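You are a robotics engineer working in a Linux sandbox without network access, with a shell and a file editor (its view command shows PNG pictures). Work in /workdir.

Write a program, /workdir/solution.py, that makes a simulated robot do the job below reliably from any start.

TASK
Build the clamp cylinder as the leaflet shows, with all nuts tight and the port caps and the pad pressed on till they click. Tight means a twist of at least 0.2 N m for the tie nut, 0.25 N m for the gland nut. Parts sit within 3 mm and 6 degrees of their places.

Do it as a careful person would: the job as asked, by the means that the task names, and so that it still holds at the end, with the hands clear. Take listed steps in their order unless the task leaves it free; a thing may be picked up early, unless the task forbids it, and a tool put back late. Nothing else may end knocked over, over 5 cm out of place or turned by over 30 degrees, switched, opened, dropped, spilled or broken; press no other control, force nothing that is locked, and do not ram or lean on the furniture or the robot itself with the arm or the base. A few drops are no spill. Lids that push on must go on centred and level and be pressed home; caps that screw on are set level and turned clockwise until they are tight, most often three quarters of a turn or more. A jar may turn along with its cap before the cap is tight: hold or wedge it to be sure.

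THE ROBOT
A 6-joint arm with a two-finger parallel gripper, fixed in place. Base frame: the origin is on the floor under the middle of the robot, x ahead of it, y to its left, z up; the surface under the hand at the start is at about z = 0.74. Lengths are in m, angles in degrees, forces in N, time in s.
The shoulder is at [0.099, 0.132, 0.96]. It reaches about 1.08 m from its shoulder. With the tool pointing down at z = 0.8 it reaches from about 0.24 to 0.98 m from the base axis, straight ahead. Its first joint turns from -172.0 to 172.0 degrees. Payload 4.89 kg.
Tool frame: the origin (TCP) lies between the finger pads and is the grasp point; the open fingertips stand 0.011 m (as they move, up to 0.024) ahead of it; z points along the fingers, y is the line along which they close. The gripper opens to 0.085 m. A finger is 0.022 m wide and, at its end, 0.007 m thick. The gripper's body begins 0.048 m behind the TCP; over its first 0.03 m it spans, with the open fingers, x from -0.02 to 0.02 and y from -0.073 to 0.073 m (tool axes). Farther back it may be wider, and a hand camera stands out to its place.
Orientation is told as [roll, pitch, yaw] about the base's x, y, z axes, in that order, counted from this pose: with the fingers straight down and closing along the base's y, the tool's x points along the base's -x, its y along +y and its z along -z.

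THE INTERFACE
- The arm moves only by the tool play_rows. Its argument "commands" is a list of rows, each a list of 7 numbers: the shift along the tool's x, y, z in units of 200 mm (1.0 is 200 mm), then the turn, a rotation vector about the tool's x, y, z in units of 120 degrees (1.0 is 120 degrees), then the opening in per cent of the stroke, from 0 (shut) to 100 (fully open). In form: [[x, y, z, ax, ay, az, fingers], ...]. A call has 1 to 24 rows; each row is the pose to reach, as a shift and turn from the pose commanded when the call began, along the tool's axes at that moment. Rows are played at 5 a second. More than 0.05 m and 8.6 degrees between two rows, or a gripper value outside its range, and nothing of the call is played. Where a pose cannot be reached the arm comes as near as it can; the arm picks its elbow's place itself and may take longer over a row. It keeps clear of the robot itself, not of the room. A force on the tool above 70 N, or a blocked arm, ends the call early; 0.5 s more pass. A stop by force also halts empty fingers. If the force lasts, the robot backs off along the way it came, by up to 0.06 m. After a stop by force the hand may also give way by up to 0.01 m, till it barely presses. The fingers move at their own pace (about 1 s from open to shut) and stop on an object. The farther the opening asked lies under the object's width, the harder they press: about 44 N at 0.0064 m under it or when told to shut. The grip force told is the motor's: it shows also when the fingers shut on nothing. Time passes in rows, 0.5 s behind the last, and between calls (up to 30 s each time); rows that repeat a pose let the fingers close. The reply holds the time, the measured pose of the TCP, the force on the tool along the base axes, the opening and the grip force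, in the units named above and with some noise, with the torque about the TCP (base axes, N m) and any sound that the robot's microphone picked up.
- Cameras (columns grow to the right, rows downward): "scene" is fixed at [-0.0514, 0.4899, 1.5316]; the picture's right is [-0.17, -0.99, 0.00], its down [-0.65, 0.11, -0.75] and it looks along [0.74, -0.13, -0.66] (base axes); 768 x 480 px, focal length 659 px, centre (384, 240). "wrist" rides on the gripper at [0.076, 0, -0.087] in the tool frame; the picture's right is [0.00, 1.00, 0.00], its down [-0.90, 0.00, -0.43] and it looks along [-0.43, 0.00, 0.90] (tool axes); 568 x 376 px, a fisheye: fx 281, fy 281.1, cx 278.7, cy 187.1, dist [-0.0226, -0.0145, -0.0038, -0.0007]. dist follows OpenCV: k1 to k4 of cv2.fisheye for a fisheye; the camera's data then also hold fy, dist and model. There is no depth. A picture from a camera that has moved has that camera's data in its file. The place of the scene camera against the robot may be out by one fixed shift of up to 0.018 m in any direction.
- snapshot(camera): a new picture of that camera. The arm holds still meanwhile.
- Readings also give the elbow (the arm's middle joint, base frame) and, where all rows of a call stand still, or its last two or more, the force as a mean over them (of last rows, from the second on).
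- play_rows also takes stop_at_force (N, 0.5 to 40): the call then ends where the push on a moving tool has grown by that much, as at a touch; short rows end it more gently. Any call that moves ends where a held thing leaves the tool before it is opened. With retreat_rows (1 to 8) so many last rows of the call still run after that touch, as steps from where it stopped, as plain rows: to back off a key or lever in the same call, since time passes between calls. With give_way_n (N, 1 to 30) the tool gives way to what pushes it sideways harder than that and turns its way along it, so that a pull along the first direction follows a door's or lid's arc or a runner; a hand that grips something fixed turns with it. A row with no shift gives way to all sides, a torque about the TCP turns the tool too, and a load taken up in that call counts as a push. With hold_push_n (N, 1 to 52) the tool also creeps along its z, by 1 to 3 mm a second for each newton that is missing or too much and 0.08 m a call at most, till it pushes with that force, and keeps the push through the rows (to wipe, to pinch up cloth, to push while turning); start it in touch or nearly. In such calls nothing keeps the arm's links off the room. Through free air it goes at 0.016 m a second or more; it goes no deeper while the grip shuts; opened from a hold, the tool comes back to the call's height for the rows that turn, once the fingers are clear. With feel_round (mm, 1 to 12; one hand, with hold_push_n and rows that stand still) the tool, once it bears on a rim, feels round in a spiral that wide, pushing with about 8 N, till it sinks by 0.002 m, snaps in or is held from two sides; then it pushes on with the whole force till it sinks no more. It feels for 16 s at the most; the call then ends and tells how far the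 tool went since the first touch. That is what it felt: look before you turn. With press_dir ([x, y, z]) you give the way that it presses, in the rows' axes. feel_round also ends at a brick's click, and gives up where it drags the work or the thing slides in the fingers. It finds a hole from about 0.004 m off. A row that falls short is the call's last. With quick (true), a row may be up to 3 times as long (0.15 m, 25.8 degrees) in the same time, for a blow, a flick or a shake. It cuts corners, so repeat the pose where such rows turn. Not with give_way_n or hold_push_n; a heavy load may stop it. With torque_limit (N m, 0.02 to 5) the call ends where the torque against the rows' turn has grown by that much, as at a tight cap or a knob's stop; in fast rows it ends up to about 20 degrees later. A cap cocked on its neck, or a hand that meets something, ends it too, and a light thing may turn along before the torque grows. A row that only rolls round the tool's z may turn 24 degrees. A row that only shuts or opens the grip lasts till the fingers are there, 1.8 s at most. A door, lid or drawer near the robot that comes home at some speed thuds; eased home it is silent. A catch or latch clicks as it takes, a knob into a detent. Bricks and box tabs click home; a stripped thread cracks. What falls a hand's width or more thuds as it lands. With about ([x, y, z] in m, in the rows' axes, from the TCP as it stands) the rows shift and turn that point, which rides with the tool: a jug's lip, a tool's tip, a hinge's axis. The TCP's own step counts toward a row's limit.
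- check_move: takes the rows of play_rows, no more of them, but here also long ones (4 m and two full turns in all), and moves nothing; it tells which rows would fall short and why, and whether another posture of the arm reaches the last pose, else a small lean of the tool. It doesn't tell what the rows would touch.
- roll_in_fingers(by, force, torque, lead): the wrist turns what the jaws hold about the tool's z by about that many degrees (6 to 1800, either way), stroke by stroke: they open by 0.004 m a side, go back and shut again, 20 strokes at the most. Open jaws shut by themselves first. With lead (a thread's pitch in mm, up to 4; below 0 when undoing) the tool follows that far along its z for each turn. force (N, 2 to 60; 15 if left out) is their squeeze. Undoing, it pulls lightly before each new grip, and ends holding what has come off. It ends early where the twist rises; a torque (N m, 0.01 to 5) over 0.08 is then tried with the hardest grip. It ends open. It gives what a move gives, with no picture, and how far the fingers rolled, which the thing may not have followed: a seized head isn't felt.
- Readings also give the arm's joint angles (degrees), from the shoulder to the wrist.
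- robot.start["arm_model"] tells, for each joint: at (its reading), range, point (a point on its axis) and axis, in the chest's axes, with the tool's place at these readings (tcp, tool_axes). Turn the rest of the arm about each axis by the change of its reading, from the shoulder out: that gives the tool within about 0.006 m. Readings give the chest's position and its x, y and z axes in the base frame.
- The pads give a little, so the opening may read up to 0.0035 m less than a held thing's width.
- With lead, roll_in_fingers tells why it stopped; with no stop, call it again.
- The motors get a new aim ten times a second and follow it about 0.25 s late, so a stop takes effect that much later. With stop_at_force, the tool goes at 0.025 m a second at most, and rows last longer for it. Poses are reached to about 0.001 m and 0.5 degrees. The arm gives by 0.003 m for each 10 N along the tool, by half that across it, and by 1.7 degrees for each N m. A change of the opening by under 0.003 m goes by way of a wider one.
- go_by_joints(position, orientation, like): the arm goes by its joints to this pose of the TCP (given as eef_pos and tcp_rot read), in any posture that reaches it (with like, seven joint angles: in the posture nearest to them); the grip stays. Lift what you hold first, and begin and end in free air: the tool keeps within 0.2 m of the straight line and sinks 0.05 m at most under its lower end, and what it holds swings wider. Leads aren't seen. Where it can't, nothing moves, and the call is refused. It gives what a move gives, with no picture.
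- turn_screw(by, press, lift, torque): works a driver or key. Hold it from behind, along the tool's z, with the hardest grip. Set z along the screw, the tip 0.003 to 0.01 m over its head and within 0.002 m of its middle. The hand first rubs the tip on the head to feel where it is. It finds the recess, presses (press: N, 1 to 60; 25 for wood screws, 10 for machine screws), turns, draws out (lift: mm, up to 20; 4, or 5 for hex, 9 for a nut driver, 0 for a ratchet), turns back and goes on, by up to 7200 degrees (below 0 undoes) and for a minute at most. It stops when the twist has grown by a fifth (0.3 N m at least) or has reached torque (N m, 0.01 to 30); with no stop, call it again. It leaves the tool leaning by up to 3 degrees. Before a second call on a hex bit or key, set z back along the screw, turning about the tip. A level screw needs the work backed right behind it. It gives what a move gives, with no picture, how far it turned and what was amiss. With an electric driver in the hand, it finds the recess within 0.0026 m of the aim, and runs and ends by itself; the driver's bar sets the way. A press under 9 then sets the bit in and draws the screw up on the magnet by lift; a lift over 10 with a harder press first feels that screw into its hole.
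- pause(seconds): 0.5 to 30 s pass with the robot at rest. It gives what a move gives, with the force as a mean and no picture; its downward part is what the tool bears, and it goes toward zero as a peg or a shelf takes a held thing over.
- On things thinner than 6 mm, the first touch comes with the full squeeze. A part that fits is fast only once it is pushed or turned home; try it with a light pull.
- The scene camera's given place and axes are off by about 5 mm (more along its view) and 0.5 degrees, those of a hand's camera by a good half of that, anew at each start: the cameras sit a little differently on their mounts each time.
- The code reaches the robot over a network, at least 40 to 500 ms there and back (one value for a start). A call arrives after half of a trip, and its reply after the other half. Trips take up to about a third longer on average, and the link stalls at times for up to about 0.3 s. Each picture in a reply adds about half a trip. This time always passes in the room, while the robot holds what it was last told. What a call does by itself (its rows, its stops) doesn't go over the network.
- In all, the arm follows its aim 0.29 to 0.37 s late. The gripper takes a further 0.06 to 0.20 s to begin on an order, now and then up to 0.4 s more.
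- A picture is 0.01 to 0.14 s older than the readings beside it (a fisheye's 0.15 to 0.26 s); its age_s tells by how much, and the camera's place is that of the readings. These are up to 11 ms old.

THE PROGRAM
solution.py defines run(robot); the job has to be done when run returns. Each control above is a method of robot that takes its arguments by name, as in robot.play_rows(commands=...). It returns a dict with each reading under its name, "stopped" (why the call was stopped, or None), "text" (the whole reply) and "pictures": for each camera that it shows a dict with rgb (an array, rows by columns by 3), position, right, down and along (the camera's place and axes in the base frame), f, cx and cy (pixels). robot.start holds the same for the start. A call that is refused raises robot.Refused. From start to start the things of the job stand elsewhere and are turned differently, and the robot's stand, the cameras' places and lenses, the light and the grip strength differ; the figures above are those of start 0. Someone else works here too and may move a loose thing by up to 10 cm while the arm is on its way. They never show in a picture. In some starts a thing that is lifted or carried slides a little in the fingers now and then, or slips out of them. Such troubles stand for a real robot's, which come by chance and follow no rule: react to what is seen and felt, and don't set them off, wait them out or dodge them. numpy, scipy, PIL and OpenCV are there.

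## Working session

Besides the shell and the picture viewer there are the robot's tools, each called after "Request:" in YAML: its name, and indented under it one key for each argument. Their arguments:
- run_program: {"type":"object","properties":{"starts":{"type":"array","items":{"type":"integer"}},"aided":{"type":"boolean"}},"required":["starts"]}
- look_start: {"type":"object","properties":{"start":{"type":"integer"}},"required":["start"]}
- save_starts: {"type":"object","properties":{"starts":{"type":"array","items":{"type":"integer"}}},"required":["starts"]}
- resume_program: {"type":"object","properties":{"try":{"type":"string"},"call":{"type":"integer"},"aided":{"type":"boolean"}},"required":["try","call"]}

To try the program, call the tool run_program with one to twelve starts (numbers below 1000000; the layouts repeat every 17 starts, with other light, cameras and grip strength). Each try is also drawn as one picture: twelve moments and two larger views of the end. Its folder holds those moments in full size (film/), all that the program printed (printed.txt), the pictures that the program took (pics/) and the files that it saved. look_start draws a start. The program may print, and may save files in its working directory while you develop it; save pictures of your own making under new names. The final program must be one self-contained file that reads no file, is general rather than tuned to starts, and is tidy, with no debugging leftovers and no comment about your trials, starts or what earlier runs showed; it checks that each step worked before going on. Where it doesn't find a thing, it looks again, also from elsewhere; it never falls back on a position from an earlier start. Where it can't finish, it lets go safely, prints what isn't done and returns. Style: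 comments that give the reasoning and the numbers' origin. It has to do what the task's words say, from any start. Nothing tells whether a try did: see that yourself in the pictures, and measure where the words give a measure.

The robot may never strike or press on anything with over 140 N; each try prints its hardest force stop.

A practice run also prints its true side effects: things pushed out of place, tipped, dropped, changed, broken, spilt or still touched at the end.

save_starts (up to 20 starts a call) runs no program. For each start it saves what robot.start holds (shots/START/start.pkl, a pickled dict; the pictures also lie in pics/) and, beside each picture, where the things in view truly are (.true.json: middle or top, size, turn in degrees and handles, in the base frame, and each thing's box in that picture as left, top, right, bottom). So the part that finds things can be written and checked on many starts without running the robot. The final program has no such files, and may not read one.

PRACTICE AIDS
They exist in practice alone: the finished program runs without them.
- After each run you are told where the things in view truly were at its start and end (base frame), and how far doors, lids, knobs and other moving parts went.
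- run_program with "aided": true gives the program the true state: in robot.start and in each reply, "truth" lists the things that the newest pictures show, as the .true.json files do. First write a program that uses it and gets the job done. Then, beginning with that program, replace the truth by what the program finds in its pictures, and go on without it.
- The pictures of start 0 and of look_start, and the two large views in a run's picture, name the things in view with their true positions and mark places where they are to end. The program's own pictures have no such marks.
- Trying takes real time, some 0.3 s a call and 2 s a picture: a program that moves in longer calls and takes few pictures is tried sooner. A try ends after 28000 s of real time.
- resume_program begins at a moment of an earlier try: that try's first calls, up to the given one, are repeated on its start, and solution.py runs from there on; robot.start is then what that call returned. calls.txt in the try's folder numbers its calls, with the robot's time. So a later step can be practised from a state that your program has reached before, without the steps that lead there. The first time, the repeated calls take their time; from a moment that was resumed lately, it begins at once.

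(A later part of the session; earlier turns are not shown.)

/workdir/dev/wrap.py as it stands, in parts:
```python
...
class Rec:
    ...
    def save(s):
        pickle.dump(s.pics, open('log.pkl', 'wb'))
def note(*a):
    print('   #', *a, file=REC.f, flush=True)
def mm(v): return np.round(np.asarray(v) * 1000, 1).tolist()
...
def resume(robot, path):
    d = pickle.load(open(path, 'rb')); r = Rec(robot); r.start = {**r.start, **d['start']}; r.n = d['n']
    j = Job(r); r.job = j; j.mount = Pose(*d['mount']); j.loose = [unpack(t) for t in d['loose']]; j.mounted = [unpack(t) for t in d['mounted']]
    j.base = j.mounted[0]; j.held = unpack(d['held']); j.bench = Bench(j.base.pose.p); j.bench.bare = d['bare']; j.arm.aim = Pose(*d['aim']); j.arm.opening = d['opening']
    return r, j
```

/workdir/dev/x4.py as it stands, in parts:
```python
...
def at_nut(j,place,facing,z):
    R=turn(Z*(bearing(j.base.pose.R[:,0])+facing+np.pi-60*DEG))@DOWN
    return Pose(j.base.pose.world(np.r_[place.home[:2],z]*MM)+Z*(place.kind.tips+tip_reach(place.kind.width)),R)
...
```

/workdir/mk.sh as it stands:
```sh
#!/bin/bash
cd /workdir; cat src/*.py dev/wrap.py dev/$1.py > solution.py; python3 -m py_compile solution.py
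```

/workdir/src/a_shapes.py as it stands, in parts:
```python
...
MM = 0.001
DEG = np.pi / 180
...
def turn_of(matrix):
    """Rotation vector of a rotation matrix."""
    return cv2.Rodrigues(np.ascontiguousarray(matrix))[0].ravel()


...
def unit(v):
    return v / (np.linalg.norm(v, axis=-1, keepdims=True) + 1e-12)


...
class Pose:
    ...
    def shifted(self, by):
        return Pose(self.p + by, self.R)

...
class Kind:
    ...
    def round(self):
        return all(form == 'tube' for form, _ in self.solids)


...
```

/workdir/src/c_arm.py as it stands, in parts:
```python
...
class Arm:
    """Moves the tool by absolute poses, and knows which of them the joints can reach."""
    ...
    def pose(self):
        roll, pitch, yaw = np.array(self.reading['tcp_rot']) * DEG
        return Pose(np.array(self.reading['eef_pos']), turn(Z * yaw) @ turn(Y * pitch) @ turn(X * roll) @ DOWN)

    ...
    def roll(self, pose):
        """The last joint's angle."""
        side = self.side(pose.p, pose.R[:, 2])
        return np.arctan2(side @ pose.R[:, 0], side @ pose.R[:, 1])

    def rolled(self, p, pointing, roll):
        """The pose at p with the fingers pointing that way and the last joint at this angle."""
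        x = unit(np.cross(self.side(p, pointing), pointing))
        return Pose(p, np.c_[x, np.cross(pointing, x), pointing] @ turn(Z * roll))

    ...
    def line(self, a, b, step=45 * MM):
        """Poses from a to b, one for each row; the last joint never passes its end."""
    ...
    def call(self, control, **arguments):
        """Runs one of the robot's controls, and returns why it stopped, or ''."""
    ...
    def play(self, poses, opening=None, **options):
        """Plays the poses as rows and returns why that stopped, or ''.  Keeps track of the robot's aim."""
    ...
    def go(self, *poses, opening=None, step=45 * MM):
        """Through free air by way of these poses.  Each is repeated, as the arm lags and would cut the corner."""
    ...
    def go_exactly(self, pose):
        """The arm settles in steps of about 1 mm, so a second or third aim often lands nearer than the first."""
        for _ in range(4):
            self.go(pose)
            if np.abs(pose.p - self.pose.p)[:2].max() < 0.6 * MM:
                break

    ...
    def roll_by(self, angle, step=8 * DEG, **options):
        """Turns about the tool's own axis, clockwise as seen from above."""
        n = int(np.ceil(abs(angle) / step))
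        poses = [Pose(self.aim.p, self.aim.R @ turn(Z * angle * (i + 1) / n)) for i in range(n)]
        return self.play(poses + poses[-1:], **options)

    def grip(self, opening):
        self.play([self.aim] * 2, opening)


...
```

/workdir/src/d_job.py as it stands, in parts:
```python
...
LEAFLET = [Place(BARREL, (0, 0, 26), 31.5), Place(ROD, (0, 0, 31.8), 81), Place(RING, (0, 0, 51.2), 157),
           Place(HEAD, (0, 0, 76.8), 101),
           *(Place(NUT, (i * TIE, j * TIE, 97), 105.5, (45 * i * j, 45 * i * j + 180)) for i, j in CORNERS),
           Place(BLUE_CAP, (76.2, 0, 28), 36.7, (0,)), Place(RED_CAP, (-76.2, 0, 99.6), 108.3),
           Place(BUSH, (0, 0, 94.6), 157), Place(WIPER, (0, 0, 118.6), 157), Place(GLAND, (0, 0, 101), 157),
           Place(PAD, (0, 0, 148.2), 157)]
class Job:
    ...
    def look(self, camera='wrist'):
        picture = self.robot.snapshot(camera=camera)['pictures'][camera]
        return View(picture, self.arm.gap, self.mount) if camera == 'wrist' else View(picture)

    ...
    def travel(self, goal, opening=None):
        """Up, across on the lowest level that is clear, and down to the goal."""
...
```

```bash
cd /workdir; cat > dev/s.sh <<'E'
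short(){ sed -E 's/stopped in row ([0-9]+): /r\1 /; s/the twist at the wrist rose to the torque asked for/TWIST/; s/fingers rolled/rolled/; s/ \| strokes//; s/; the commanded pose is now the measured one//' | cut -c1-${1:-230}; }
E
. dev/s.sh; grep -E "^(275|293|362|363|364) " runs/011_start0/trace.txt | short 400; echo; awk '/CHECKPOINT gland/{f=1} f' runs/011_start5/trace.txt | short 300; for s in 0 1 2 5; do echo == $s; grep -i "sound\|STUCK\|left the\|heard" runs/011_start$s/trace.txt | short 300; done
```

```text
275 t1181/1577 play 9 stop_at_f=20 foot [75.7, 0.8, 29.0] [0.2, 0.3, -45.3] F [0.2, 3.5, 15.3] T [0.13, -0.04, 0.02] g 18.3 43 heard: snap
293 t1215/1625 play 9 stop_at_f=20 foot [-75.8, -0.3, 99.9] [-0.2, -0.3, 44.6] F [1.6, 2.6, 14.2] T [0.03, -0.13, -0.04] g 19.0 44 heard: snap
362 t1439/2010 play 2  foot [-0.4, -0.4, 161.1] [0.1, 0.1, 45.0] F [0.4, -0.4, -1.7] T [0.01, 0.0, -0.01] g 29.0 44 
363 t1440/2011 play 2  foot [-0.4, -0.4, 161.0] [0.1, 0.1, 44.5] F [-0.4, 0.1, -0.3] T [-0.02, -0.01, 0.0] g 29.0 44 
364 t1443/2016 play 9 stop_at_f=6 foot [-0.4, -0.5, 148.0] [0.1, 0.1, 44.5] F [-0.4, 0.7, -0.3] T [-0.03, 0.01, 0.02] g 29.0 44 heard: snap | r9 FORCE

   # CHECKPOINT gland call 362
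363 t1446/1990 play 12  tcp [-304.7, 60.7, 86.6] [0.1, 0.0, 45.5] F [0.1, 0.0, 1.0] T [0.03, -0.01, -0.03] g 45.5 0 
364 snap 71
   # pick clamp pad [684.6, 607.1, 739.1] moved [0.2, 0.7, 0.0] 0.62 225 0 46.0
365 t1448/1994 play 2  tcp [-304.1, 62.0, 47.0] [0.1, 0.0, 45.5] F [1.2, 0.9, 0.4] T [0.02, 0.02, -0.03] g 45.5 0 
366 t1450/1996 play 7 stop_at_f=5 tcp [-304.3, 62.0, 26.5] [0.1, 0.0, 45.5] F [0.3, 0.6, -0.2] T [0.03, 0.0, -0.01] g 45.5 0 
367 t1452/1998 play 2  tcp [-304.3, 62.0, 26.6] [0.1, 0.0, 45.5] F [0.2, 0.0, -0.1] T [0.0, 0.0, -0.02] g 0.0 24 
   # gap 0.0 held [0.2, 0.0, 26.6]
368 t1456/2002 play 13  foot [0.6, 0.5, 170.8] [0.0, -0.1, 89.9] F [-0.3, -0.4, -0.5] T [-0.01, -0.02, 0.01] g 0.0 23 
369 snap 72
   # in hand [-0.2, 0.2, 26.6] [0. 0. 0.] -0.04
   # in hand [-0.9, 0.8, 26.4] [-0.01 -0.14  0.  ] -0.09
   #   base [-0.2, -0.3, 0.0] 0.48
370 t1458/2006 play 2  foot [0.5, 0.1, 160.7] [0.1, -0.1, 89.8] F [-0.4, 1.3, -0.6] T [0.01, 0.0, 0.0] g 0.0 24 
371 t1460/2009 play 9 stop_at_f=6 foot [-0.0, 0.0, 155.0] [0.1, -0.1, 89.8] F [-0.5, 0.2, 1.2] T [-0.01, 0.01, -0.02] g 0.0 22 r7 FORCE
372 t1462/2015 play 9 stop_at_f=10 foot [0.0, -0.0, 154.9] [0.0, -0.2, 89.8] F [1.5, 1.8, 8.2] T [0.02, -0.04, 0.0] g 0.0 20 
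373 t1465/2021 play 9 stop_at_f=20 foot [-0.1, -0.3, 154.9] [0.0, -0.3, 89.8] F [2.2, 1.8, 15.7] T [0.06, -0.1, 0.02] g 0.0 20 
374 t1468/2030 play 9 stop_at_f=30 foot [-0.1, -0.3, 154.9] [-0.1, -0.3, 89.8] F [2.8, 3.3, 23.1] T [0.1, -0.06, -0.02] g 0.0 20 
375 t1470/2034 play 2  foot [-0.3, -1.0, 155.0] [0.0, -0.3, 89.8] F [0.1, 0.1, 0.2] T [-0.0, 0.02, -0.01] g 39.8 0 
376 t1472/2035 play 2  tcp [-0.3, -0.6, 195.9] [0.2, 0.1, 89.8] F [0.3, -0.2, 0.1] T [-0.03, 0.01, 0.0] g 39.8 0 
377 snap 73
   # placed clamp pad [-0.6, 0.6, 148.0] -0.01
378 t1473/2038 paus 0 seconds=0.5 tcp [-0.4, -0.6, 195.9] [0.2, 0.1, 89.8] F [0.2, -0.2, 0.1] T [-0.03, 0.05, 0.0] g 39.8 0 
   # CHECKPOINT pad call 378
== 0
275 t1181/1577 play 9 stop_at_f=20 foot [75.7, 0.8, 29.0] [0.2, 0.3, -45.3] F [0.2, 3.5, 15.3] T [0.13, -0.04, 0.02] g 18.3 43 heard: snap
293 t1215/1625 play 9 stop_at_f=20 foot [-75.8, -0.3, 99.9] [-0.2, -0.3, 44.6] F [1.6, 2.6, 14.2] T [0.03, -0.13, -0.04] g 19.0 44 heard: snap
364 t1443/2016 play 9 stop_at_f=6 foot [-0.4, -0.5, 148.0] [0.1, 0.1, 44.5] F [-0.4, 0.7, -0.3] T [-0.03, 0.01, 0.02] g 29.0 44 heard: snap | r9 FORCE
== 1
== 2
301 t1169/1528 play 9 stop_at_f=30 foot [75.1, 0.3, 29.0] [-0.2, -0.2, 0.1] F [-0.4, 8.3, 11.5] T [0.21, -0.0, -0.05] g 18.8 32 heard: snap
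317 t1195/1568 play 9 stop_at_f=30 foot [-76.6, 0.3, 100.1] [-0.1, 0.0, 90.1] F [-1.9, 1.4, 10.1] T [0.05, 0.03, -0.01] g 18.6 33 heard: snap
   # STUCK at 108.60078810905904
393 t1429/1998 play 9 stop_at_f=6 foot [-0.4, -0.4, 147.9] [0.2, 0.0, 90.2] F [-0.3, 0.1, 0.4] T [0.0, 0.08, -0.02] g 30.1 33 heard: snap | r9 FORCE
== 5
274 t1173/1536 play 9 stop_at_f=20 foot [75.8, 0.3, 29.1] [0.1, 0.3, -0.4] F [1.0, 3.9, 14.1] T [0.1, -0.02, -0.02] g 18.1 29 heard: snap
288 t1199/1573 play 9 stop_at_f=10 foot [-76.5, -0.2, 100.0] [0.1, -0.2, 89.8] F [2.3, 1.6, 11.6] T [0.08, -0.09, 0.01] g 19.3 30 heard: snap
```

```bash
cd /workdir; . dev/s.sh; for s in 1 2 5; do echo == $s; grep "roll\|height\|pull\|torque_li=0.3" runs/011_start$s/trace.txt | short 400 | sed -E 's/ t[0-9]+\/[0-9]+//; s/ F \[[^]]*\]//; s/ lead=[0-9.]+//; s/head \[.*//; s/by=([0-9]+)\.[0-9]+/by=\1/; s/ T \[[^]]*, ([^],]*)\]/ Tz \1/; s/the torque grew by the amount asked/GREW/; s/tcp \[[^]]*\] //' | awk '{printf "%s%s", ($1=="#"?" ":"\n"), $0}'; done
```

```text
== 1
    # pull True    # height 104.1 0.56 
89 roll 0 by=1461 torque=0.1 [0.9, -0.5, 160.3] Tz 0.01 g 37.4 0 rolled: 950.0: 6    # height 100.3 0.44 
92 roll 0 by=800 torque=0.1 [0.7, -0.5, -49.6] Tz 0.02 g 37.2 0 rolled: 800.0: 6    # height 97.9 0.59     # pull True    # height 104.2 0.61 
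113 roll 0 by=1499 torque=0.1 [0.1, -0.9, 150.1] Tz 0.02 g 35.8 0 rolled: 960.0: 6    # height 100.7 0.47 
116 roll 0 by=929 torque=0.1 [0.5, -0.6, 179.6] Tz -0.03 g 38.4 0 rolled: 930.0: 6    # height 97.4 0.59     # pull True    # height 103.7 0.58 
136 roll 0 by=1353 torque=0.1 [-0.8, -0.3, 150.0] Tz -0.03 g 38.9 0 rolled: 1050.0: 7    # height 100.0 0.49 
139 roll 0 by=729 torque=0.1 [0.0, -0.3, -69.9] Tz 0.0 g 37.2 0 rolled: 730.0: 6    # height 97.9 0.62     # pull True    # height 104.0 0.53 
157 roll 0 by=1436 torque=0.1 [0.1, -0.1, 160.3] Tz -0.02 g 36.2 0 rolled: 1040.0: 7    # height 100.6 0.6 
162 roll 0 by=882 torque=0.1 [0.1, -0.5, -42.5] Tz 0.02 g 37.0 0 rolled: 883.0: 7    # height 96.9 0.6 
168 roll 0 by=720 torque=0.12 [-0.4, -0.7, -17.5] Tz -0.01 g 85.4 0 stopped: FORCE | rolled: 232.0: 4    # height 96.2 0.63 == 2
    # pull True    # height 104.5 0.54 
96 roll 0 by=1588 torque=0.1 [0.5, 0.0, -84.7] Tz 0.01 g 37.2 0 rolled: 970.0: 6    # height 101.0 0.5 
102 roll 0 by=1011 torque=0.1 [0.3, 1.0, -84.8] Tz 0.03 g 38.8 0 rolled: 970.0: 6    # height 97.4 0.52     # pull True    # height 104.5 0.57 
121 roll 0 by=1577 torque=0.1 [0.6, 0.7, -84.7] Tz -0.02 g 37.2 0 rolled: 970.0: 6    # height 101.5 0.44 
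124 roll 0 by=1160 torque=0.1 [0.7, 0.3, -84.5] Tz 0.02 g 38.7 0 rolled: 970.0: 6    # height 97.9 0.43     # pull True    # height 104.5 0.6 
142 roll 0 by=1577 torque=0.1 [-0.5, 0.2, -95.0] Tz 0.01 g 37.2 0 rolled: 1070.0: 7    # height 100.7 0.53 
148 roll 0 by=910 torque=0.1 [-0.7, 0.0, 64.9] Tz -0.01 g 38.5 0 rolled: 910.0: 7    # height 97.7 0.6     # pull True    # height 104.6 0.54 
169 roll 0 by=1622 torque=0.1 [0.0, 0.0, -85.1] Tz 0.01 g 37.0 0 rolled: 1060.0: 7    # height 100.9 0.48 
172 roll 0 by=983 torque=0.1 [0.0, 0.2, -8.0] Tz -0.03 g 38.7 0 rolled: 984.0: 7    # height 97.4 0.55 
181 roll 0 by=720 torque=0.12 [-0.1, -0.1, 70.6] Tz 0.04 g 36.3 0 rolled: 139.0: 3 | stopped: TWIST    # height 97.5 0.64 
189 roll 0 by=720 torque=0.12 [0.1, 0.0, 72.9] Tz 0.02 g 35.7 0 rolled: 61.0: 3 | stopped: TWIST    # height 97.4 0.59 
196 roll 0 by=720 torque=0.12 [0.2, 0.2, 58.4] Tz 0.0 g 38.3 0 rolled: 73.0: 2 | stopped: TWIST    # height 97.1 0.61 
201 roll 0 by=720 torque=0.12 [-0.1, 0.1, 61.5] Tz -0.02 g 39.2 0 rolled: 14.0: 2 | stopped: TWIST    # height 97.8 0.59 
207 roll 0 by=720 torque=0.35 [0.1, 0.1, -25.7] Tz 0.0 g 37.2 0 rolled: 8.0: 2 | stopped: TWIST
209 play 21 torque_li=0.3 [0.1, 0.1, -27.7] Tz -0.15 g 24.0 33 r4 GREW    # height 97.3 0.59 
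217 roll 0 by=720 torque=0.35 [0.0, 0.0, -3.5] Tz 0.0 g 37.2 0 rolled: 39.0: 2 | stopped: TWIST
219 play 21 torque_li=0.3 [0.0, 0.0, -5.5] Tz -0.13 g 24.2 33 r4 GREW    # height 97.7 0.6 
229 roll 0 by=720 torque=0.35 [0.2, 0.2, 72.8] Tz 0.02 g 39.3 0 rolled: 51.0: 2 | stopped: TWIST
231 play 21 torque_li=0.3 [0.2, 0.2, 71.0] Tz -0.16 g 23.8 33 r4 GREW    # height 97.2 0.65 
238 roll 0 by=720 torque=0.35 [-0.1, 0.1, 42.2] Tz -0.01 g 39.1 0 rolled: 19.0: 2 | stopped: TWIST
240 play 21 torque_li=0.3 [-0.1, 0.1, 40.0] Tz -0.1 g 23.6 33 r4 GREW    # height 97.6 0.49 
248 roll 0 by=720 torque=0.35 [0.0, 0.1, -29.3] Tz 0.02 g 38.5 0 rolled: 9.0: 2 | stopped: TWIST
250 play 21 torque_li=0.3 [0.0, 0.1, -29.2] Tz 0.0 g 24.1 33 r3 GREW    # height 97.6 0.57 
259 roll 0 by=720 torque=0.35 [-0.1, -0.2, -24.6] Tz -0.03 g 38.5 0 rolled: 52.0: 2 | stopped: TWIST
261 play 21 torque_li=0.3 [-0.1, -0.2, -25.3] Tz -0.12 g 24.0 33 r3 GREW    # height 97.8 0.63 
271 roll 0 by=720 torque=0.35 [0.0, -0.1, 70.2] Tz -0.01 g 37.4 0 rolled: 0.0: 2 | stopped: TWIST
273 play 21 torque_li=0.3 [0.0, -0.1, 69.9] Tz -0.06 g 24.4 33 r3 GREW    # height 97.6 0.64 
281 roll 0 by=720 torque=0.35 [-0.2, -0.2, 76.1] Tz -0.02 g 38.3 0 rolled: 52.0: 2 | stopped: TWIST
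283 play 21 torque_li=0.3 [-0.2, -0.2, 75.2] Tz -0.05 g 24.7 33 r4 GREW    # height 97.3 0.62     # pull True    # height 110.0 0.54 
372 roll 0 by=720 torque=0.4 [-0.4, -0.1, 30.8] Tz 0.0 g 67.4 0 rolled: 720.0: 6    # height 106.8 0.56 
374 roll 0 by=720 torque=0.4 [-0.2, -0.7, -10.1] Tz 0.04 g 67.4 0 rolled: 619.0: 6 | stopped: TWIST    # height 104.2 0.64 
377 play 21 torque_li=0.35 [-0.2, -0.6, -10.4] Tz -0.22 g 45.1 32 r3 GREW== 5
    # pull True    # height 104.6 0.58 
90 roll 0 by=1617 torque=0.1 [0.7, 0.0, -95.3] Tz 0.03 g 37.3 0 rolled: 980.0: 6    # height 100.6 0.52 
93 roll 0 by=903 torque=0.1 [0.6, 0.3, -18.3] Tz -0.01 g 38.3 0 rolled: 904.0: 6    # height 98.0 0.59     # pull True    # height 104.4 0.6 
111 roll 0 by=1554 torque=0.1 [0.6, 0.7, -94.8] Tz -0.01 g 38.8 0 rolled: 980.0: 6    # height 100.9 0.41 
115 roll 0 by=976 torque=0.1 [0.5, -0.1, -91.6] Tz -0.03 g 38.2 0 rolled: 977.0: 6    # height 97.7 0.43     # pull True    # height 104.2 0.58 
133 roll 0 by=1501 torque=0.1 [-0.1, 0.2, -105.2] Tz -0.02 g 37.2 0 rolled: 1080.0: 7    # height 99.7 0.49 
136 roll 0 by=640 torque=0.1 [0.1, 0.3, -25.5] Tz -0.01 g 37.5 0 rolled: 640.0: 5    # height 98.2 0.58     # pull True    # height 104.0 0.62 
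157 roll 0 by=1435 torque=0.1 [0.6, -0.7, -94.9] Tz 0.01 g 37.2 0 rolled: 1070.0: 7    # height 100.6 0.4 
160 roll 0 by=893 torque=0.1 [0.8, -0.6, 81.5] Tz -0.02 g 38.1 0 rolled: 893.0: 7    # height 97.1 0.63 
167 roll 0 by=720 torque=0.12 [-0.1, -0.5, 22.1] Tz 0.01 g 37.1 0 rolled: 182.0: 3 | stopped: TWIST    # height 97.5 0.61 
172 roll 0 by=720 torque=0.12 [0.0, -0.1, 98.2] Tz -0.01 g 38.3 0 rolled: 61.0: 3 | stopped: TWIST    # height 97.2 0.62 
177 roll 0 by=720 torque=0.12 [0.3, -0.1, -45.2] Tz 0.02 g 38.4 0 rolled: 310.0: 4 | stopped: TWIST    # height 96.8 0.57 
182 roll 0 by=720 torque=0.12 [0.2, 0.0, 5.4] Tz -0.04 g 39.2 0 rolled: 107.0: 3 | stopped: TWIST    # height 96.9 0.62 
187 roll 0 by=720 torque=0.35 [0.0, 0.2, -36.8] Tz 0.01 g 39.4 0 rolled: 18.0: 2 | stopped: TWIST
189 play 21 torque_li=0.3 [0.0, 0.2, -37.8] Tz -0.22 g 24.1 30 r4 GREW    # height 97.4 0.57 
196 roll 0 by=720 torque=0.35 [-0.1, -0.3, -19.4] Tz 0.01 g 38.9 0 rolled: 51.0: 2 | stopped: TWIST
198 play 21 torque_li=0.3 [-0.1, -0.2, -21.6] Tz -0.19 g 24.0 30 r4 GREW    # height 96.2 0.67 
208 roll 0 by=720 torque=0.35 [0.2, 0.1, 71.0] Tz 0.01 g 38.0 0 rolled: 52.0: 2 | stopped: TWIST
210 play 21 torque_li=0.3 [0.1, 0.1, 69.8] Tz -0.17 g 24.1 30 r3 GREW    # height 97.5 0.6 
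217 roll 0 by=720 torque=0.35 [-0.2, 0.0, 89.5] Tz -0.02 g 39.5 0 rolled: 41.0: 2 | stopped: TWIST
219 play 21 torque_li=0.3 [-0.1, 0.0, 87.9] Tz -0.24 g 24.0 30 r4 GREW    # height 96.8 0.72 
226 roll 0 by=720 torque=0.35 [0.0, -0.1, -38.2] Tz 0.01 g 39.2 0 rolled: 9.0: 2 | stopped: TWIST
228 play 21 torque_li=0.3 [0.0, -0.1, -38.7] Tz -0.09 g 24.4 30 r3 GREW    # height 97.5 0.56 
236 roll 0 by=720 torque=0.35 [-0.1, 0.3, -25.4] Tz 0.0 g 37.3 0 rolled: 8.0: 2 | stopped: TWIST
238 play 21 torque_li=0.3 [-0.1, 0.3, -27.0] Tz -0.25 g 24.2 30 r4 GREW    # height 96.2 0.68 
245 roll 0 by=720 torque=0.35 [-0.1, 0.1, 69.6] Tz -0.01 g 37.4 0 rolled: 0.0: 2 | stopped: TWIST
247 play 21 torque_li=0.3 [-0.1, 0.1, 69.1] Tz -0.14 g 24.7 30 r3 GREW    # height 97.2 0.59 
254 roll 0 by=720 torque=0.35 [0.0, 0.0, 80.9] Tz 0.01 g 38.5 0 rolled: 50.0: 2 | stopped: TWIST
256 play 21 torque_li=0.3 [0.0, 0.0, 80.3] Tz -0.17 g 24.1 30 r3 GREW    # height 96.3 0.67     # pull True    # height 109.7 0.52 
352 roll 0 by=720 torque=0.4 [-0.5, -0.3, 29.9] Tz -0.02 g 67.7 0 rolled: 720.0: 6    # height 106.4 0.57 
354 roll 0 by=720 torque=0.4 [-0.6, -0.2, 3.8] Tz -0.01 g 67.7 0 rolled: 615.0: 6 | stopped: TWIST    # height 104.2 0.68 
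357 play 21 torque_li=0.35 [-0.5, -0.2, 3.2] Tz -0.2 g 45.5 29 r3 GREW
```

```bash
cd /workdir; grep CHECKP runs/011_start2/trace.txt; sed -n '1,/^def run/p' dev/x4.py | head -n -1 > dev/x5.py; cat >> dev/x5.py <<'E'
def run(robot):
    r,j=resume(robot,'/workdir/runs/011_start2/ck_tight.pkl')
    def angles():
        j.look(); note('true',[(t['centre'],t['yaw'],t['tilt']) for t in r.pics[-1]['truth'] if t['name'] in ('tie nut','cylinder head')])
    try:
        for rep in range(2):
          for place in LEAFLET[4:8]:
            facing=min(np.array(place.facings)*DEG+60*DEG,key=lambda f:abs(j.arm.roll(at_nut(j,place,f,97))))
            j.travel(at_nut(j,place,facing+30*DEG,97+20),36*MM); j.arm.go_exactly(at_nut(j,place,facing+30*DEG,97))
            angles()
            j.arm.grip(0); j.arm.roll_by(60*DEG,1*DEG,torque_limit=0.3)
            for k in range(3 if rep==0 else 0):
                j.arm.roll_by(0.8*DEG)
            j.arm.grip(36*MM); angles()
            j.arm.go(j.arm.aim.shifted(Z*0.03))
    finally: r.save()
E
./mk.sh x5
```

```text
   # CHECKPOINT survey call 18
   # CHECKPOINT head call 80
   # CHECKPOINT nuts call 175
   # CHECKPOINT tight call 288
   # CHECKPOINT caps call 321
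   # CHECKPOINT wiper call 353
   # CHECKPOINT gland call 382
   # CHECKPOINT pad call 400
```

Request:
resume_program:
  try: "011_start2"
  call: 288
  aided: true

```text
start 2: the program crashed; ended at 481 s after 1 calls; force stops 0; side effects: none; picture: runs/012_start2/film.png
truly, at the start (base frame, m): cylinder barrel middle [0.189, 0.563, 0.767], turned -66.0 degrees; piston rod middle [0.111, 0.829, 0.802], turned 172.0 degrees; stop ring middle [-0.03, 0.907, 0.748], turned 74.0 degrees; cylinder head middle [-0.026, 0.684, 0.757], turned 133.0 degrees; gland bush middle [0.481, 0.511, 0.752], turned -165.0 degrees; wiper middle [0.101, 0.764, 0.745], turned -137.0 degrees; tie nut middle [0.218, 0.824, 0.748], turned -48.0 degrees; tie nut middle [0.524, 0.637, 0.748], turned -155.0 degrees; tie nut middle [0.245, 0.486, 0.748], turned 83.0 degrees; tie nut middle [0.41, 0.412, 0.748], turned 174.0 degrees; port cap middle [0.165, 0.855, 0.747], turned -172.0 degrees; port cap middle [0.368, 0.536, 0.747], turned -41.0 degrees; gland nut middle [0.325, 0.617, 0.756], turned 1.0 degrees; clamp pad middle [0.466, 0.664, 0.748], turned 147.0 degrees
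truly, at the end (base frame, m): cylinder barrel middle [0.28, 0.72, 0.793], turned -35.0 degrees; piston rod middle [0.28, 0.721, 0.835], turned -172.0 degrees; stop ring middle [0.279, 0.721, 0.8], turned 138.0 degrees; cylinder head middle [-0.026, 0.684, 0.757], turned 133.0 degrees; gland bush middle [0.481, 0.511, 0.752], turned -165.0 degrees; wiper middle [0.101, 0.764, 0.745], turned -137.0 degrees; tie nut middle [0.218, 0.824, 0.748], turned -48.0 degrees; tie nut middle [0.524, 0.637, 0.748], turned -155.0 degrees; tie nut middle [0.245, 0.486, 0.748], turned 83.0 degrees; tie nut middle [0.41, 0.412, 0.748], turned 174.0 degrees; port cap middle [0.165, 0.855, 0.747], turned -172.0 degrees; port cap middle [0.368, 0.536, 0.747], turned -41.0 degrees; gland nut middle [0.325, 0.617, 0.756], turned 1.0 degrees; clamp pad middle [0.466, 0.664, 0.748], turned 147.0 degrees
Traceback (most recent call last):
  File "solution.py", line 1106, in run
    j.travel(at_nut(j,place,facing+30*DEG,97+20),36*MM); j.arm.go_exactly(at_nut(j,place,facing+30*DEG,97))
    ~~~~~~~~^^^^^^^^^^^^^^^^^^^^^^^^^^^^^^^^^^^^^^^^^^^
  File "solution.py", line 909, in travel
    self.arm.go(*corners, goal)
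    ~~~~~~~~~~~^^^^^^^^^^^^^^^^
  File "solution.py", line 683, in go
    raise Trouble('a move through free air ' + stopped)
<run_path>.Trouble: a move through free air fell short
```

```bash
cd /workdir; cat runs/012_start2/trace.txt | cut -c1-500; wc -l runs/012_start2/calls.txt; diff <(head -100 runs/012_start2/calls.txt) <(head -100 runs/011_start2/calls.txt) | head -20; tail -n 3 runs/012_start2/calls.txt; . dev/s.sh; sed -n '/pick stop ring/,/CHECKPOINT head/p' runs/011_start2/trace.txt | short 200
```

```text
289 t481/1 play 8  tcp [275.4, -67.7, 476.6] [-2.4, -5.2, 95.6] F [-0.1, 0.2, 0.0] T [0.0, 0.0, 0.03] g 35.9 0 out of reach, approached as far as the arm can: row 1 (row 1: joint 3 at its end (1 is at the shoulder); short by 0.042 m and 0.0 degrees)
289 runs/012_start2/calls.txt
2,4c2,4
< 2 8.0 s play_rows
< 3 8.1 s snapshot
< 4 11.9 s play_rows
---
> 2 8.1 s play_rows
> 3 8.2 s snapshot
> 4 12.0 s play_rows
6c6
< 6 15.2 s play_rows
---
> 6 15.3 s play_rows
8,100c8,100
< 8 18.2 s play_rows
< 9 18.3 s snapshot
< 10 23.4 s play_rows
< 11 23.4 s snapshot
< 12 25.4 s play_rows
< 13 25.4 s snapshot
< 14 28.4 s play_rows
287 479.3 s play_rows
288 480.4 s pause
289 481.4 s play_rows
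   # pick stop ring [-30.5, 908.0, 739.3] moved [0.2, -0.3, 0.0] 0.62 240 12 48.0
47 t99/167 play 2  tcp [311.0, -183.5, 48.1] [0.0, -11.9, 60.1] F [0.6, 0.2, -1.2] T [0.01, -0.0, -0.03] g 47.7 0 
48 t101/168 play 7 stop_at_f=5 tcp [312.3, -185.2, 28.6] [0.0, -11.9, 60.1] F [0.5, -0.2, -0.5] T [0.02, 0.01, -0.02] g 47.7 0 
49 t103/170 play 2  tcp [312.3, -185.2, 28.7] [0.0, -11.9, 60.1] F [-0.1, 0.0, -0.1] T [0.03, 0.02, -0.01] g 30.8 33 
   # gap 0.0308 held [1.9, 0.0, 28.9]
50 t104/172 play 4  foot [310.0, -174.4, 8.2] [0.0, -11.9, 60.1] F [0.4, -0.2, -0.4] T [0.01, -0.01, -0.01] g 30.8 33 
51 t106/175 play 8 stop_at_f=4 foot [311.4, -175.0, 0.0] [0.0, -11.9, 60.1] F [-0.4, 0.9, 3.0] T [0.05, -0.01, -0.04] g 30.8 32 
52 t108/176 play 2  foot [311.3, -175.1, -1.8] [0.0, -11.9, 60.1] F [0.0, 0.0, 0.6] T [0.0, 0.01, 0.01] g 42.3 0 
53 t109/177 play 3  tcp [313.8, -171.0, 85.9] [0.1, -11.9, 60.1] F [-0.6, -0.2, -0.1] T [0.0, 0.03, 0.05] g 42.3 0 
54 t111/179 play 3  tcp [311.8, -175.2, 86.2] [-0.2, 0.1, 60.1] F [0.1, 0.4, 0.0] T [-0.03, 0.01, 0.01] g 47.9 0 
55 snap 15
   # pick stop ring [-32.7, 894.8, 739.3] moved [-0.5, 0.2, 0.0] 0.64 240 0 48.0
56 t112/182 play 2  tcp [312.7, -175.0, 49.5] [-0.2, 0.1, 60.1] F [-0.3, -0.1, 0.7] T [-0.02, -0.01, 0.04] g 47.9 0 
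57 t114/183 play 7 stop_at_f=5 tcp [311.8, -176.0, 25.2] [-0.2, 0.0, 60.1] F [0.2, 0.4, -0.3] T [0.05, 0.01, 0.01] g 47.9 0 
58 t116/186 play 2  tcp [311.8, -176.0, 25.3] [-0.2, 0.0, 59.9] F [0.1, -0.0, -0.2] T [0.02, -0.0, 0.0] g 30.7 33 
   # gap 0.0307 held [0.8, 0.0, 25.3]
59 t119/192 play 14  foot [2.6, -0.7, 170.1] [-0.1, -0.1, 89.7] F [-0.4, 0.2, 0.1] T [0.01, -0.01, 0.01] g 30.7 33 
60 snap 16
   # in hand [-0.0, 0.4, 25.3] [0. 0. 0.] 0.53
   # in hand [-0.7, 0.4, 25.9] [ 0.   -1.12 -0.  ] 0.55
   #   base [-0.4, -0.3, 0.0] 0.51
61 t121/195 play 2  foot [-0.0, -0.0, 161.1] [-0.1, -0.1, 90.3] F [-0.2, -0.2, 0.0] T [0.02, -0.0, -0.02] g 30.7 33 
62 t126/203 play 24 stop_at_f=6 foot [-1.9, 0.9, 114.6] [0.0, -0.1, 90.2] F [0.8, -0.1, -0.4] T [-0.01, 0.0, -0.01] g 30.7 33 
63 t130/210 play 14 stop_at_f=6 foot [-2.0, 0.9, 87.8] [0.0, -0.2, 90.2] F [0.1, -0.9, 0.6] T [-0.02, -0.04, -0.02] g 30.7 33 
64 t131/211 play 2  foot [-2.3, 1.1, 87.9] [0.0, -0.2, 90.2] F [0.1, -0.4, 0.1] T [0.03, -0.02, 0.01] g 42.1 0 
65 t132/212 play 3  tcp [-2.7, -0.0, 193.9] [-0.5, 0.0, 90.3] F [0.2, -0.3, -0.3] T [-0.02, 0.0, -0.01] g 42.1 0 
66 snap 17
   # placed stop ring [-0.7, -0.1, 51.3] 0.56
67 t136/216 play 11  tcp [295.0, 47.1, 107.5] [0.0, -0.1, 89.7] F [-0.5, 0.3, -0.4] T [-0.01, 0.01, -0.03] g 51.1 0 
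68 snap 18
   # pick head [-14.6, 672.4, 739.3] moved [-0.0, 0.5, 0.0] 0.61 270 0 50.5
69 t137/219 play 2  tcp [294.4, 48.3, 65.4] [0.0, -0.1, 89.7] F [0.3, -0.1, -1.1] T [-0.01, -0.01, -0.03] g 51.1 0 
70 t139/220 play 7 stop_at_f=5 tcp [294.8, 48.0, 44.0] [0.0, -0.1, 89.7] F [-0.1, 0.1, 0.0] T [-0.01, 0.01, 0.02] g 51.1 0 
71 t141/222 play 2  tcp [294.7, 47.9, 44.8] [-0.1, -0.1, 90.1] F [0.1, 0.1, 0.0] T [0.03, -0.03, 0.01] g 34.9 33 
   # gap 0.0349 held [-0.6, 0.0, 44.8]
72 t146/230 play 24  foot [-0.7, -1.9, 139.7] [0.1, -0.2, -42.8] F [-0.1, 0.4, -3.4] T [0.0, 0.0, 0.02] g 34.9 33 
73 t147/232 play 2  foot [-0.6, -1.0, 114.6] [0.1, -0.2, -42.8] F [-0.4, -0.5, -4.9] T [0.01, -0.05, 0.03] g 34.9 34 
74 snap 19
   # in hand [-0.1, -0.1, 44.8] [ 0.    0.   -1.88] 0.56
   # in hand [0.8, -0.3, 44.6] [ 0.3   2.25 -1.72] 0.68
   #   base [0.1, -0.0, 0.0] 0.45
75 t149/236 play 2  foot [-0.5, -0.6, 104.9] [0.1, -0.2, -44.8] F [0.3, 0.5, -4.3] T [-0.01, -0.01, -0.01] g 34.9 33 
76 t153/240 play 17 stop_at_f=6 foot [0.0, -0.2, 77.9] [0.1, -0.3, -44.7] F [0.6, -0.6, -1.9] T [0.03, -0.0, 0.0] g 34.9 33 r17 FORCE
77 t154/241 play 2  foot [0.0, -0.2, 77.9] [0.1, -0.3, -44.7] F [-0.3, -0.0, -0.6] T [-0.03, 0.0, -0.01] g 44.5 0 
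78 t156/243 play 3  tcp [-0.2, 0.4, 196.1] [0.1, -0.3, -44.7] F [0.3, 0.1, -0.2] T [-0.03, 0.03, -0.01] g 44.5 0 
79 snap 20
   # placed head [0.5, -0.3, 77.4] 0.47
80 t157/245 paus 0 seconds=0.5 tcp [-0.3, 0.4, 196.0] [0.1, -0.3, -44.7] F [0.1, 0.1, 0.2] T [0.01, 0.01, -0.04] g 44.5 0 
   # CHECKPOINT head call 80
```

```bash
cd /workdir; cat > dev/x6.py <<'E'
def run(robot):
    r=Rec(robot); a=Arm(r)
    def go(p,tag,rep=1,step=0.045,**o):
        rows=a.line(a.aim,p,step)+[p]*rep
        a.play(rows,**o); a.aim=p
        show(tag)
    def show(tag):
        e=a.pose.p-a.aim.p; rad=unit(a.aim.p*[1,1,0]); tan=np.cross(Z,rad)
        note(tag,'rad/tan/z',mm([e@rad,e@tan,e[2]]),'tilt',np.round(turn_of(a.pose.R@a.aim.R.T)/DEG,1).tolist())
    c=a.pose.p*[1,1,0]; c=unit(c)*0.74+Z*1.03
    C=a.rolled(c,-Z,0); rad=unit(c*[1,1,0]); tan=np.cross(Z,rad)
    go(C,'first')
    for sgn,d in ((1,tan),(-1,tan),(-1,rad)):
        go(C.shifted(sgn*0.3*d),'out')
        go(C,'back')
        aim=a.aim; a.call('pause',seconds=1.0); a.aim=aim; show('pause')
        go(C.shifted(-Z*0.01),'down10')
        go(C.shifted(-Z*0.02),'down20',step=0.002)
        go(C,'up')
    for k in range(1,9): go(C.shifted(tan*0.0004*k),'tan+%.1f'%(0.4*k))
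    for k in range(7,-1,-1): go(C.shifted(tan*0.0004*k),'tan+%.1f'%(0.4*k))
    for k in range(1,7): go(C.shifted(rad*0.0004*k),'rad+%.1f'%(0.4*k))
    for k in range(5,-1,-1): go(C.shifted(rad*0.0004*k),'rad+%.1f'%(0.4*k))
E
./mk.sh x6
```

```text
(no output)
```

Request:
run_program:
  starts: [2]

```text
start 2: the program ran to its end; ended at 65 s after 47 calls; force stops 0; side effects: none; picture: runs/013_start2/film.png
truly, at the start (base frame, m): cylinder barrel middle [0.189, 0.563, 0.767], turned -66.0 degrees; piston rod middle [0.111, 0.829, 0.802], turned 172.0 degrees; stop ring middle [-0.03, 0.907, 0.748], turned 74.0 degrees; cylinder head middle [-0.026, 0.684, 0.757], turned 133.0 degrees; gland bush middle [0.481, 0.511, 0.752], turned -165.0 degrees; wiper middle [0.101, 0.764, 0.745], turned -137.0 degrees; tie nut middle [0.218, 0.824, 0.748], turned -48.0 degrees; tie nut middle [0.524, 0.637, 0.748], turned -155.0 degrees; tie nut middle [0.245, 0.486, 0.748], turned 83.0 degrees; tie nut middle [0.41, 0.412, 0.748], turned 174.0 degrees; port cap middle [0.165, 0.855, 0.747], turned -172.0 degrees; port cap middle [0.368, 0.536, 0.747], turned -41.0 degrees; gland nut middle [0.325, 0.617, 0.756], turned 1.0 degrees; clamp pad middle [0.466, 0.664, 0.748], turned 147.0 degrees
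truly, at the end (base frame, m): cylinder barrel middle [0.189, 0.563, 0.767], turned -66.0 degrees; piston rod middle [0.111, 0.829, 0.802], turned 172.0 degrees; stop ring middle [-0.03, 0.907, 0.748], turned 74.0 degrees; cylinder head middle [-0.026, 0.684, 0.757], turned 133.0 degrees; gland bush middle [0.481, 0.511, 0.752], turned -165.0 degrees; wiper middle [0.101, 0.764, 0.745], turned -137.0 degrees; tie nut middle [0.218, 0.824, 0.748], turned -48.0 degrees; tie nut middle [0.524, 0.637, 0.748], turned -155.0 degrees; tie nut middle [0.245, 0.486, 0.748], turned 83.0 degrees; tie nut middle [0.41, 0.412, 0.748], turned 174.0 degrees; port cap middle [0.165, 0.855, 0.747], turned -172.0 degrees; port cap middle [0.368, 0.536, 0.747], turned -41.0 degrees; gland nut middle [0.325, 0.617, 0.756], turned 1.0 degrees; clamp pad middle [0.466, 0.664, 0.748], turned 147.0 degrees; leaflet middle [0.25, 0.984, 0.873], turned 0.0 degrees; scrap tray middle [0.48, 0.75, 0.754], turned 0.0 degrees
```

```bash
cd /workdir; grep '#' runs/013_start2/trace.txt | cut -c6- | paste - - | column -t -s$'\t'
```

```text
bash: column: command not found
```

```bash
cd /workdir; grep '#' runs/013_start2/trace.txt | cut -c6- | sed 's/rad\/tan\/z//; s/ tilt//' | paste - - 
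```

```text
first  [1.5, 0.1, -1.0] [-0.2, -0.0, 0.0]	out  [0.7, -0.5, -0.1] [0.0, 0.1, -0.1]
back  [0.6, -0.1, 0.6] [-0.2, 0.1, -0.1]	pause  [0.5, -0.2, 0.7] [-0.2, 0.1, 0.0]
down10  [0.1, -0.7, 0.3] [-0.2, 0.1, 0.0]	down20  [-0.4, -0.3, -0.3] [-0.2, 0.1, 0.0]
up  [0.3, 0.2, 0.3] [-0.1, 0.0, 0.0]	out  [0.0, -1.2, -1.5] [-0.0, 0.2, 0.0]
back  [1.7, -0.8, 0.9] [-0.1, 0.0, -0.1]	pause  [1.6, -1.2, 0.9] [-0.1, 0.1, -0.1]
down10  [1.8, -1.0, 0.3] [-0.1, 0.1, -0.1]	down20  [0.2, 0.2, -0.5] [-0.1, 0.1, -0.1]
up  [0.0, -0.3, -0.1] [-0.1, 0.1, -0.1]	out  [0.6, 1.0, -0.2] [0.0, -0.2, -0.1]
back  [-1.3, -1.6, -1.6] [-0.1, 0.0, -0.1]	pause  [-1.3, -1.7, -1.6] [-0.1, 0.0, -0.1]
down10  [-0.7, -0.8, -0.8] [-0.1, 0.0, -0.1]	down20  [-0.5, -0.2, 0.4] [-0.1, 0.0, -0.1]
up  [-1.2, 0.6, 0.7] [-0.1, 0.0, -0.1]	tan+0.4  [-1.1, 0.2, 0.6] [-0.1, 0.0, -0.1]
tan+0.8  [-0.3, 0.4, -0.6] [-0.1, 0.0, -0.1]	tan+1.2  [-0.3, 0.0, -0.5] [-0.1, 0.0, -0.1]
tan+1.6  [-0.4, -0.3, 0.7] [-0.1, 0.0, -0.1]	tan+2.0  [0.2, 0.0, -0.3] [-0.1, 0.0, -0.1]
tan+2.4  [-0.7, 0.4, 0.0] [-0.1, 0.0, -0.1]	tan+2.8  [0.2, 0.7, -0.1] [-0.1, 0.0, -0.1]
tan+3.2  [0.1, 0.2, 0.0] [-0.1, 0.0, -0.1]	tan+2.8  [0.1, 0.6, 0.0] [-0.1, 0.0, -0.1]
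tan+2.4  [0.1, -0.2, -0.2] [-0.1, 0.0, -0.1]	tan+2.0  [0.1, 0.2, -0.2] [-0.1, 0.0, -0.1]
tan+1.6  [0.1, 0.6, -0.2] [-0.1, 0.0, -0.1]	tan+1.2  [-0.6, -0.0, 0.0] [-0.1, 0.0, -0.1]
tan+0.8  [0.4, -0.1, -0.2] [-0.1, 0.0, -0.1]	tan+0.4  [-0.4, -0.6, -0.1] [-0.1, 0.0, -0.1]
tan+0.0  [-0.3, -0.0, -0.2] [-0.1, 0.0, -0.1]	rad+0.4  [-0.7, -0.1, -0.2] [-0.1, 0.0, -0.1]
rad+0.8  [0.5, 0.0, -0.1] [-0.1, 0.0, -0.1]	rad+1.2  [-0.0, 0.0, 0.0] [-0.1, 0.0, -0.1]
rad+1.6  [-0.4, 0.0, -0.1] [-0.1, 0.0, -0.1]	rad+2.0  [0.2, 0.3, -0.1] [-0.1, 0.0, -0.1]
rad+2.4  [-0.2, 0.3, -0.1] [-0.1, 0.0, -0.1]	rad+2.0  [0.2, 0.3, -0.1] [-0.1, 0.0, -0.1]
rad+1.6  [-0.8, 0.1, -0.1] [-0.1, 0.0, -0.1]	rad+1.2  [-0.4, 0.2, -0.2] [-0.1, 0.0, -0.1]
rad+0.8  [-0.0, 0.2, -0.2] [-0.1, 0.0, -0.1]	rad+0.4  [-0.9, -0.2, -0.2] [-0.1, 0.0, -0.1]
rad+0.0  [-0.4, -0.2, -0.3] [-0.1, 0.0, -0.1]	
```

```bash
cd /workdir; . dev/s.sh; tail -n 12 runs/011_start1/trace.txt | short 260; python3 - <<'E'
import pickle
L=pickle.load(open('runs/011_start1/log.pkl','rb'))
for l in L[-14:]: print(l['n'],l['read']['joint angles'],l['read']['tcp_rot'])
E
grep -B2 "^89 \|^92 " runs/011_start1/trace.txt | short 200
```

```text
161 t731/932 play 2  tcp [39.1, -39.4, 128.9] [0.1, 0.2, -60.3] F [0.0, 0.3, 0.1] T [-0.01, 0.02, -0.02] g 33.9 0 
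162 t795/1023 roll 0 by=882.8240246324299 lead=1.25 torque=0.1 tcp [38.4, -38.4, 126.6] [0.1, -0.5, -42.5] F [0.1, 0.2, -0.1] T [-0.02, 0.05, 0.02] g 37.0 0 rolled: 883.0: 7
163 snap 39
   # height 96.9 0.6 head [-0.6, -0.3, 76.7] [-0.05  0.05 -0.27]
164 t796/1028 play 2  tcp [38.4, -38.2, 156.7] [0.1, -0.5, -42.5] F [-0.1, -0.1, 0.5] T [0.01, 0.01, 0.02] g 37.0 0 
165 t798/1029 paus 0 seconds=0.5 tcp [38.4, -38.2, 156.6] [0.1, -0.5, -42.5] F [-0.0, -0.2, 0.0] T [0.02, -0.01, 0.0] g 37.0 0 
   # CHECKPOINT nuts call 165
166 t802/1033 play 19  tcp [39.4, 38.3, 144.6] [0.1, 0.3, -149.9] F [0.1, -0.5, 0.3] T [0.01, -0.0, -0.02] g 36.2 0 
167 t804/1034 play 2  tcp [39.8, 39.1, 125.5] [-0.1, -0.2, -150.4] F [-0.6, -1.1, 0.7] T [0.03, -0.01, 0.02] g 36.4 0 
168 t874/1134 roll 0 by=720 lead=1.25 torque=0.12 tcp [37.5, 38.5, 158.6] [-0.4, -0.7, -17.5] F [0.2, 0.4, 1.1] T [-0.06, 0.04, -0.01] g 85.4 0 stopped: FORCE | rolled: 232.0: 4
169 snap 40
   # height 96.2 0.63 head [-0.6, 0.4, 76.4] [ 0.13 -0.02 -0.03]
110 [-56.6, 37.7, 0.0, 80.1, 117.5, 90.2, 93.7] [-0.3, -0.2, -150.3]
114 [-56.5, 37.9, 0.0, 79.8, 117.0, 90.5, 153.4] [0.1, -0.9, 150.1]
117 [-56.5, 37.7, 0.0, 81.0, 118.8, 90.8, 123.9] [0.5, -0.6, 179.6]
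121 [-34.0, 51.9, 0.0, 60.8, 113.0, 89.9, -4.0] [0.1, -0.3, -30.1]
126 [-58.3, 26.8, 0.0, 95.4, 122.2, 89.6, -58.3] [0.3, -0.3, 0.0]
134 [-58.2, 28.3, 0.0, 95.7, 123.8, 89.8, 1.7] [0.2, 0.2, -59.9]
137 [-58.4, 28.5, 0.0, 95.8, 123.7, 89.4, 151.6] [-0.8, -0.3, 150.0]
140 [-58.1, 28.5, 0.0, 96.7, 125.5, 90.1, 11.8] [0.0, -0.3, -69.9]
143 [-77.0, 66.8, 0.0, 31.7, 98.5, 90.0, -2.1] [0.0, 0.0, -74.9]
148 [-50.4, 36.8, 0.0, 78.6, 115.3, 90.0, -50.3] [0.2, 0.1, -0.1]
155 [-50.4, 37.9, 0.0, 79.4, 117.1, 90.0, 9.5] [-0.1, 0.2, -59.9]
158 [-50.4, 37.9, 0.0, 80.1, 118.0, 90.1, 149.4] [0.1, -0.1, 160.3]
163 [-50.5, 37.8, 0.0, 80.9, 119.2, 89.8, -8.0] [0.1, -0.5, -42.5]
169 [-51.2, 26.4, 0.0, 94.7, 121.9, 90.0, -33.7] [-0.4, -0.7, -17.5]
   # height 104.1 0.56 head [-1.1, 0.4, 76.6] [-0.04 -0.25 -0.11]
88 t179/260 play 2  tcp [39.5, 39.0, 131.9] [-0.3, 0.2, -150.0] F [-0.5, 0.2, -0.6] T [0.01, 0.02, 0.0] g 34.4 0 
89 t242/324 roll 0 by=1461.846384064711 lead=1.25 torque=0.1 tcp [38.9, 40.8, 130.5] [0.9, -0.5, 160.3] F [-0.1, -0.6, -0.2] T [-0.01, 0.03, 0.01] g 37.4 0 rolled: 950.0: 6
--
   # height 100.3 0.44 head [-0.6, 0.4, 76.9] [-0.17 -0.16  0.02]
91 t245/329 play 7  tcp [39.2, 38.6, 128.3] [0.0, 0.1, -149.8] F [-0.1, 0.1, -0.1] T [0.0, 0.03, 0.01] g 34.1 0 
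92 t307/411 roll 0 by=800.2485784595478 lead=1.25 torque=0.1 tcp [38.2, 39.4, 126.6] [0.7, -0.5, -49.6] F [0.1, 0.2, 0.0] T [0.04, -0.0, 0.02] g 37.2 0 rolled: 800.0: 6
```

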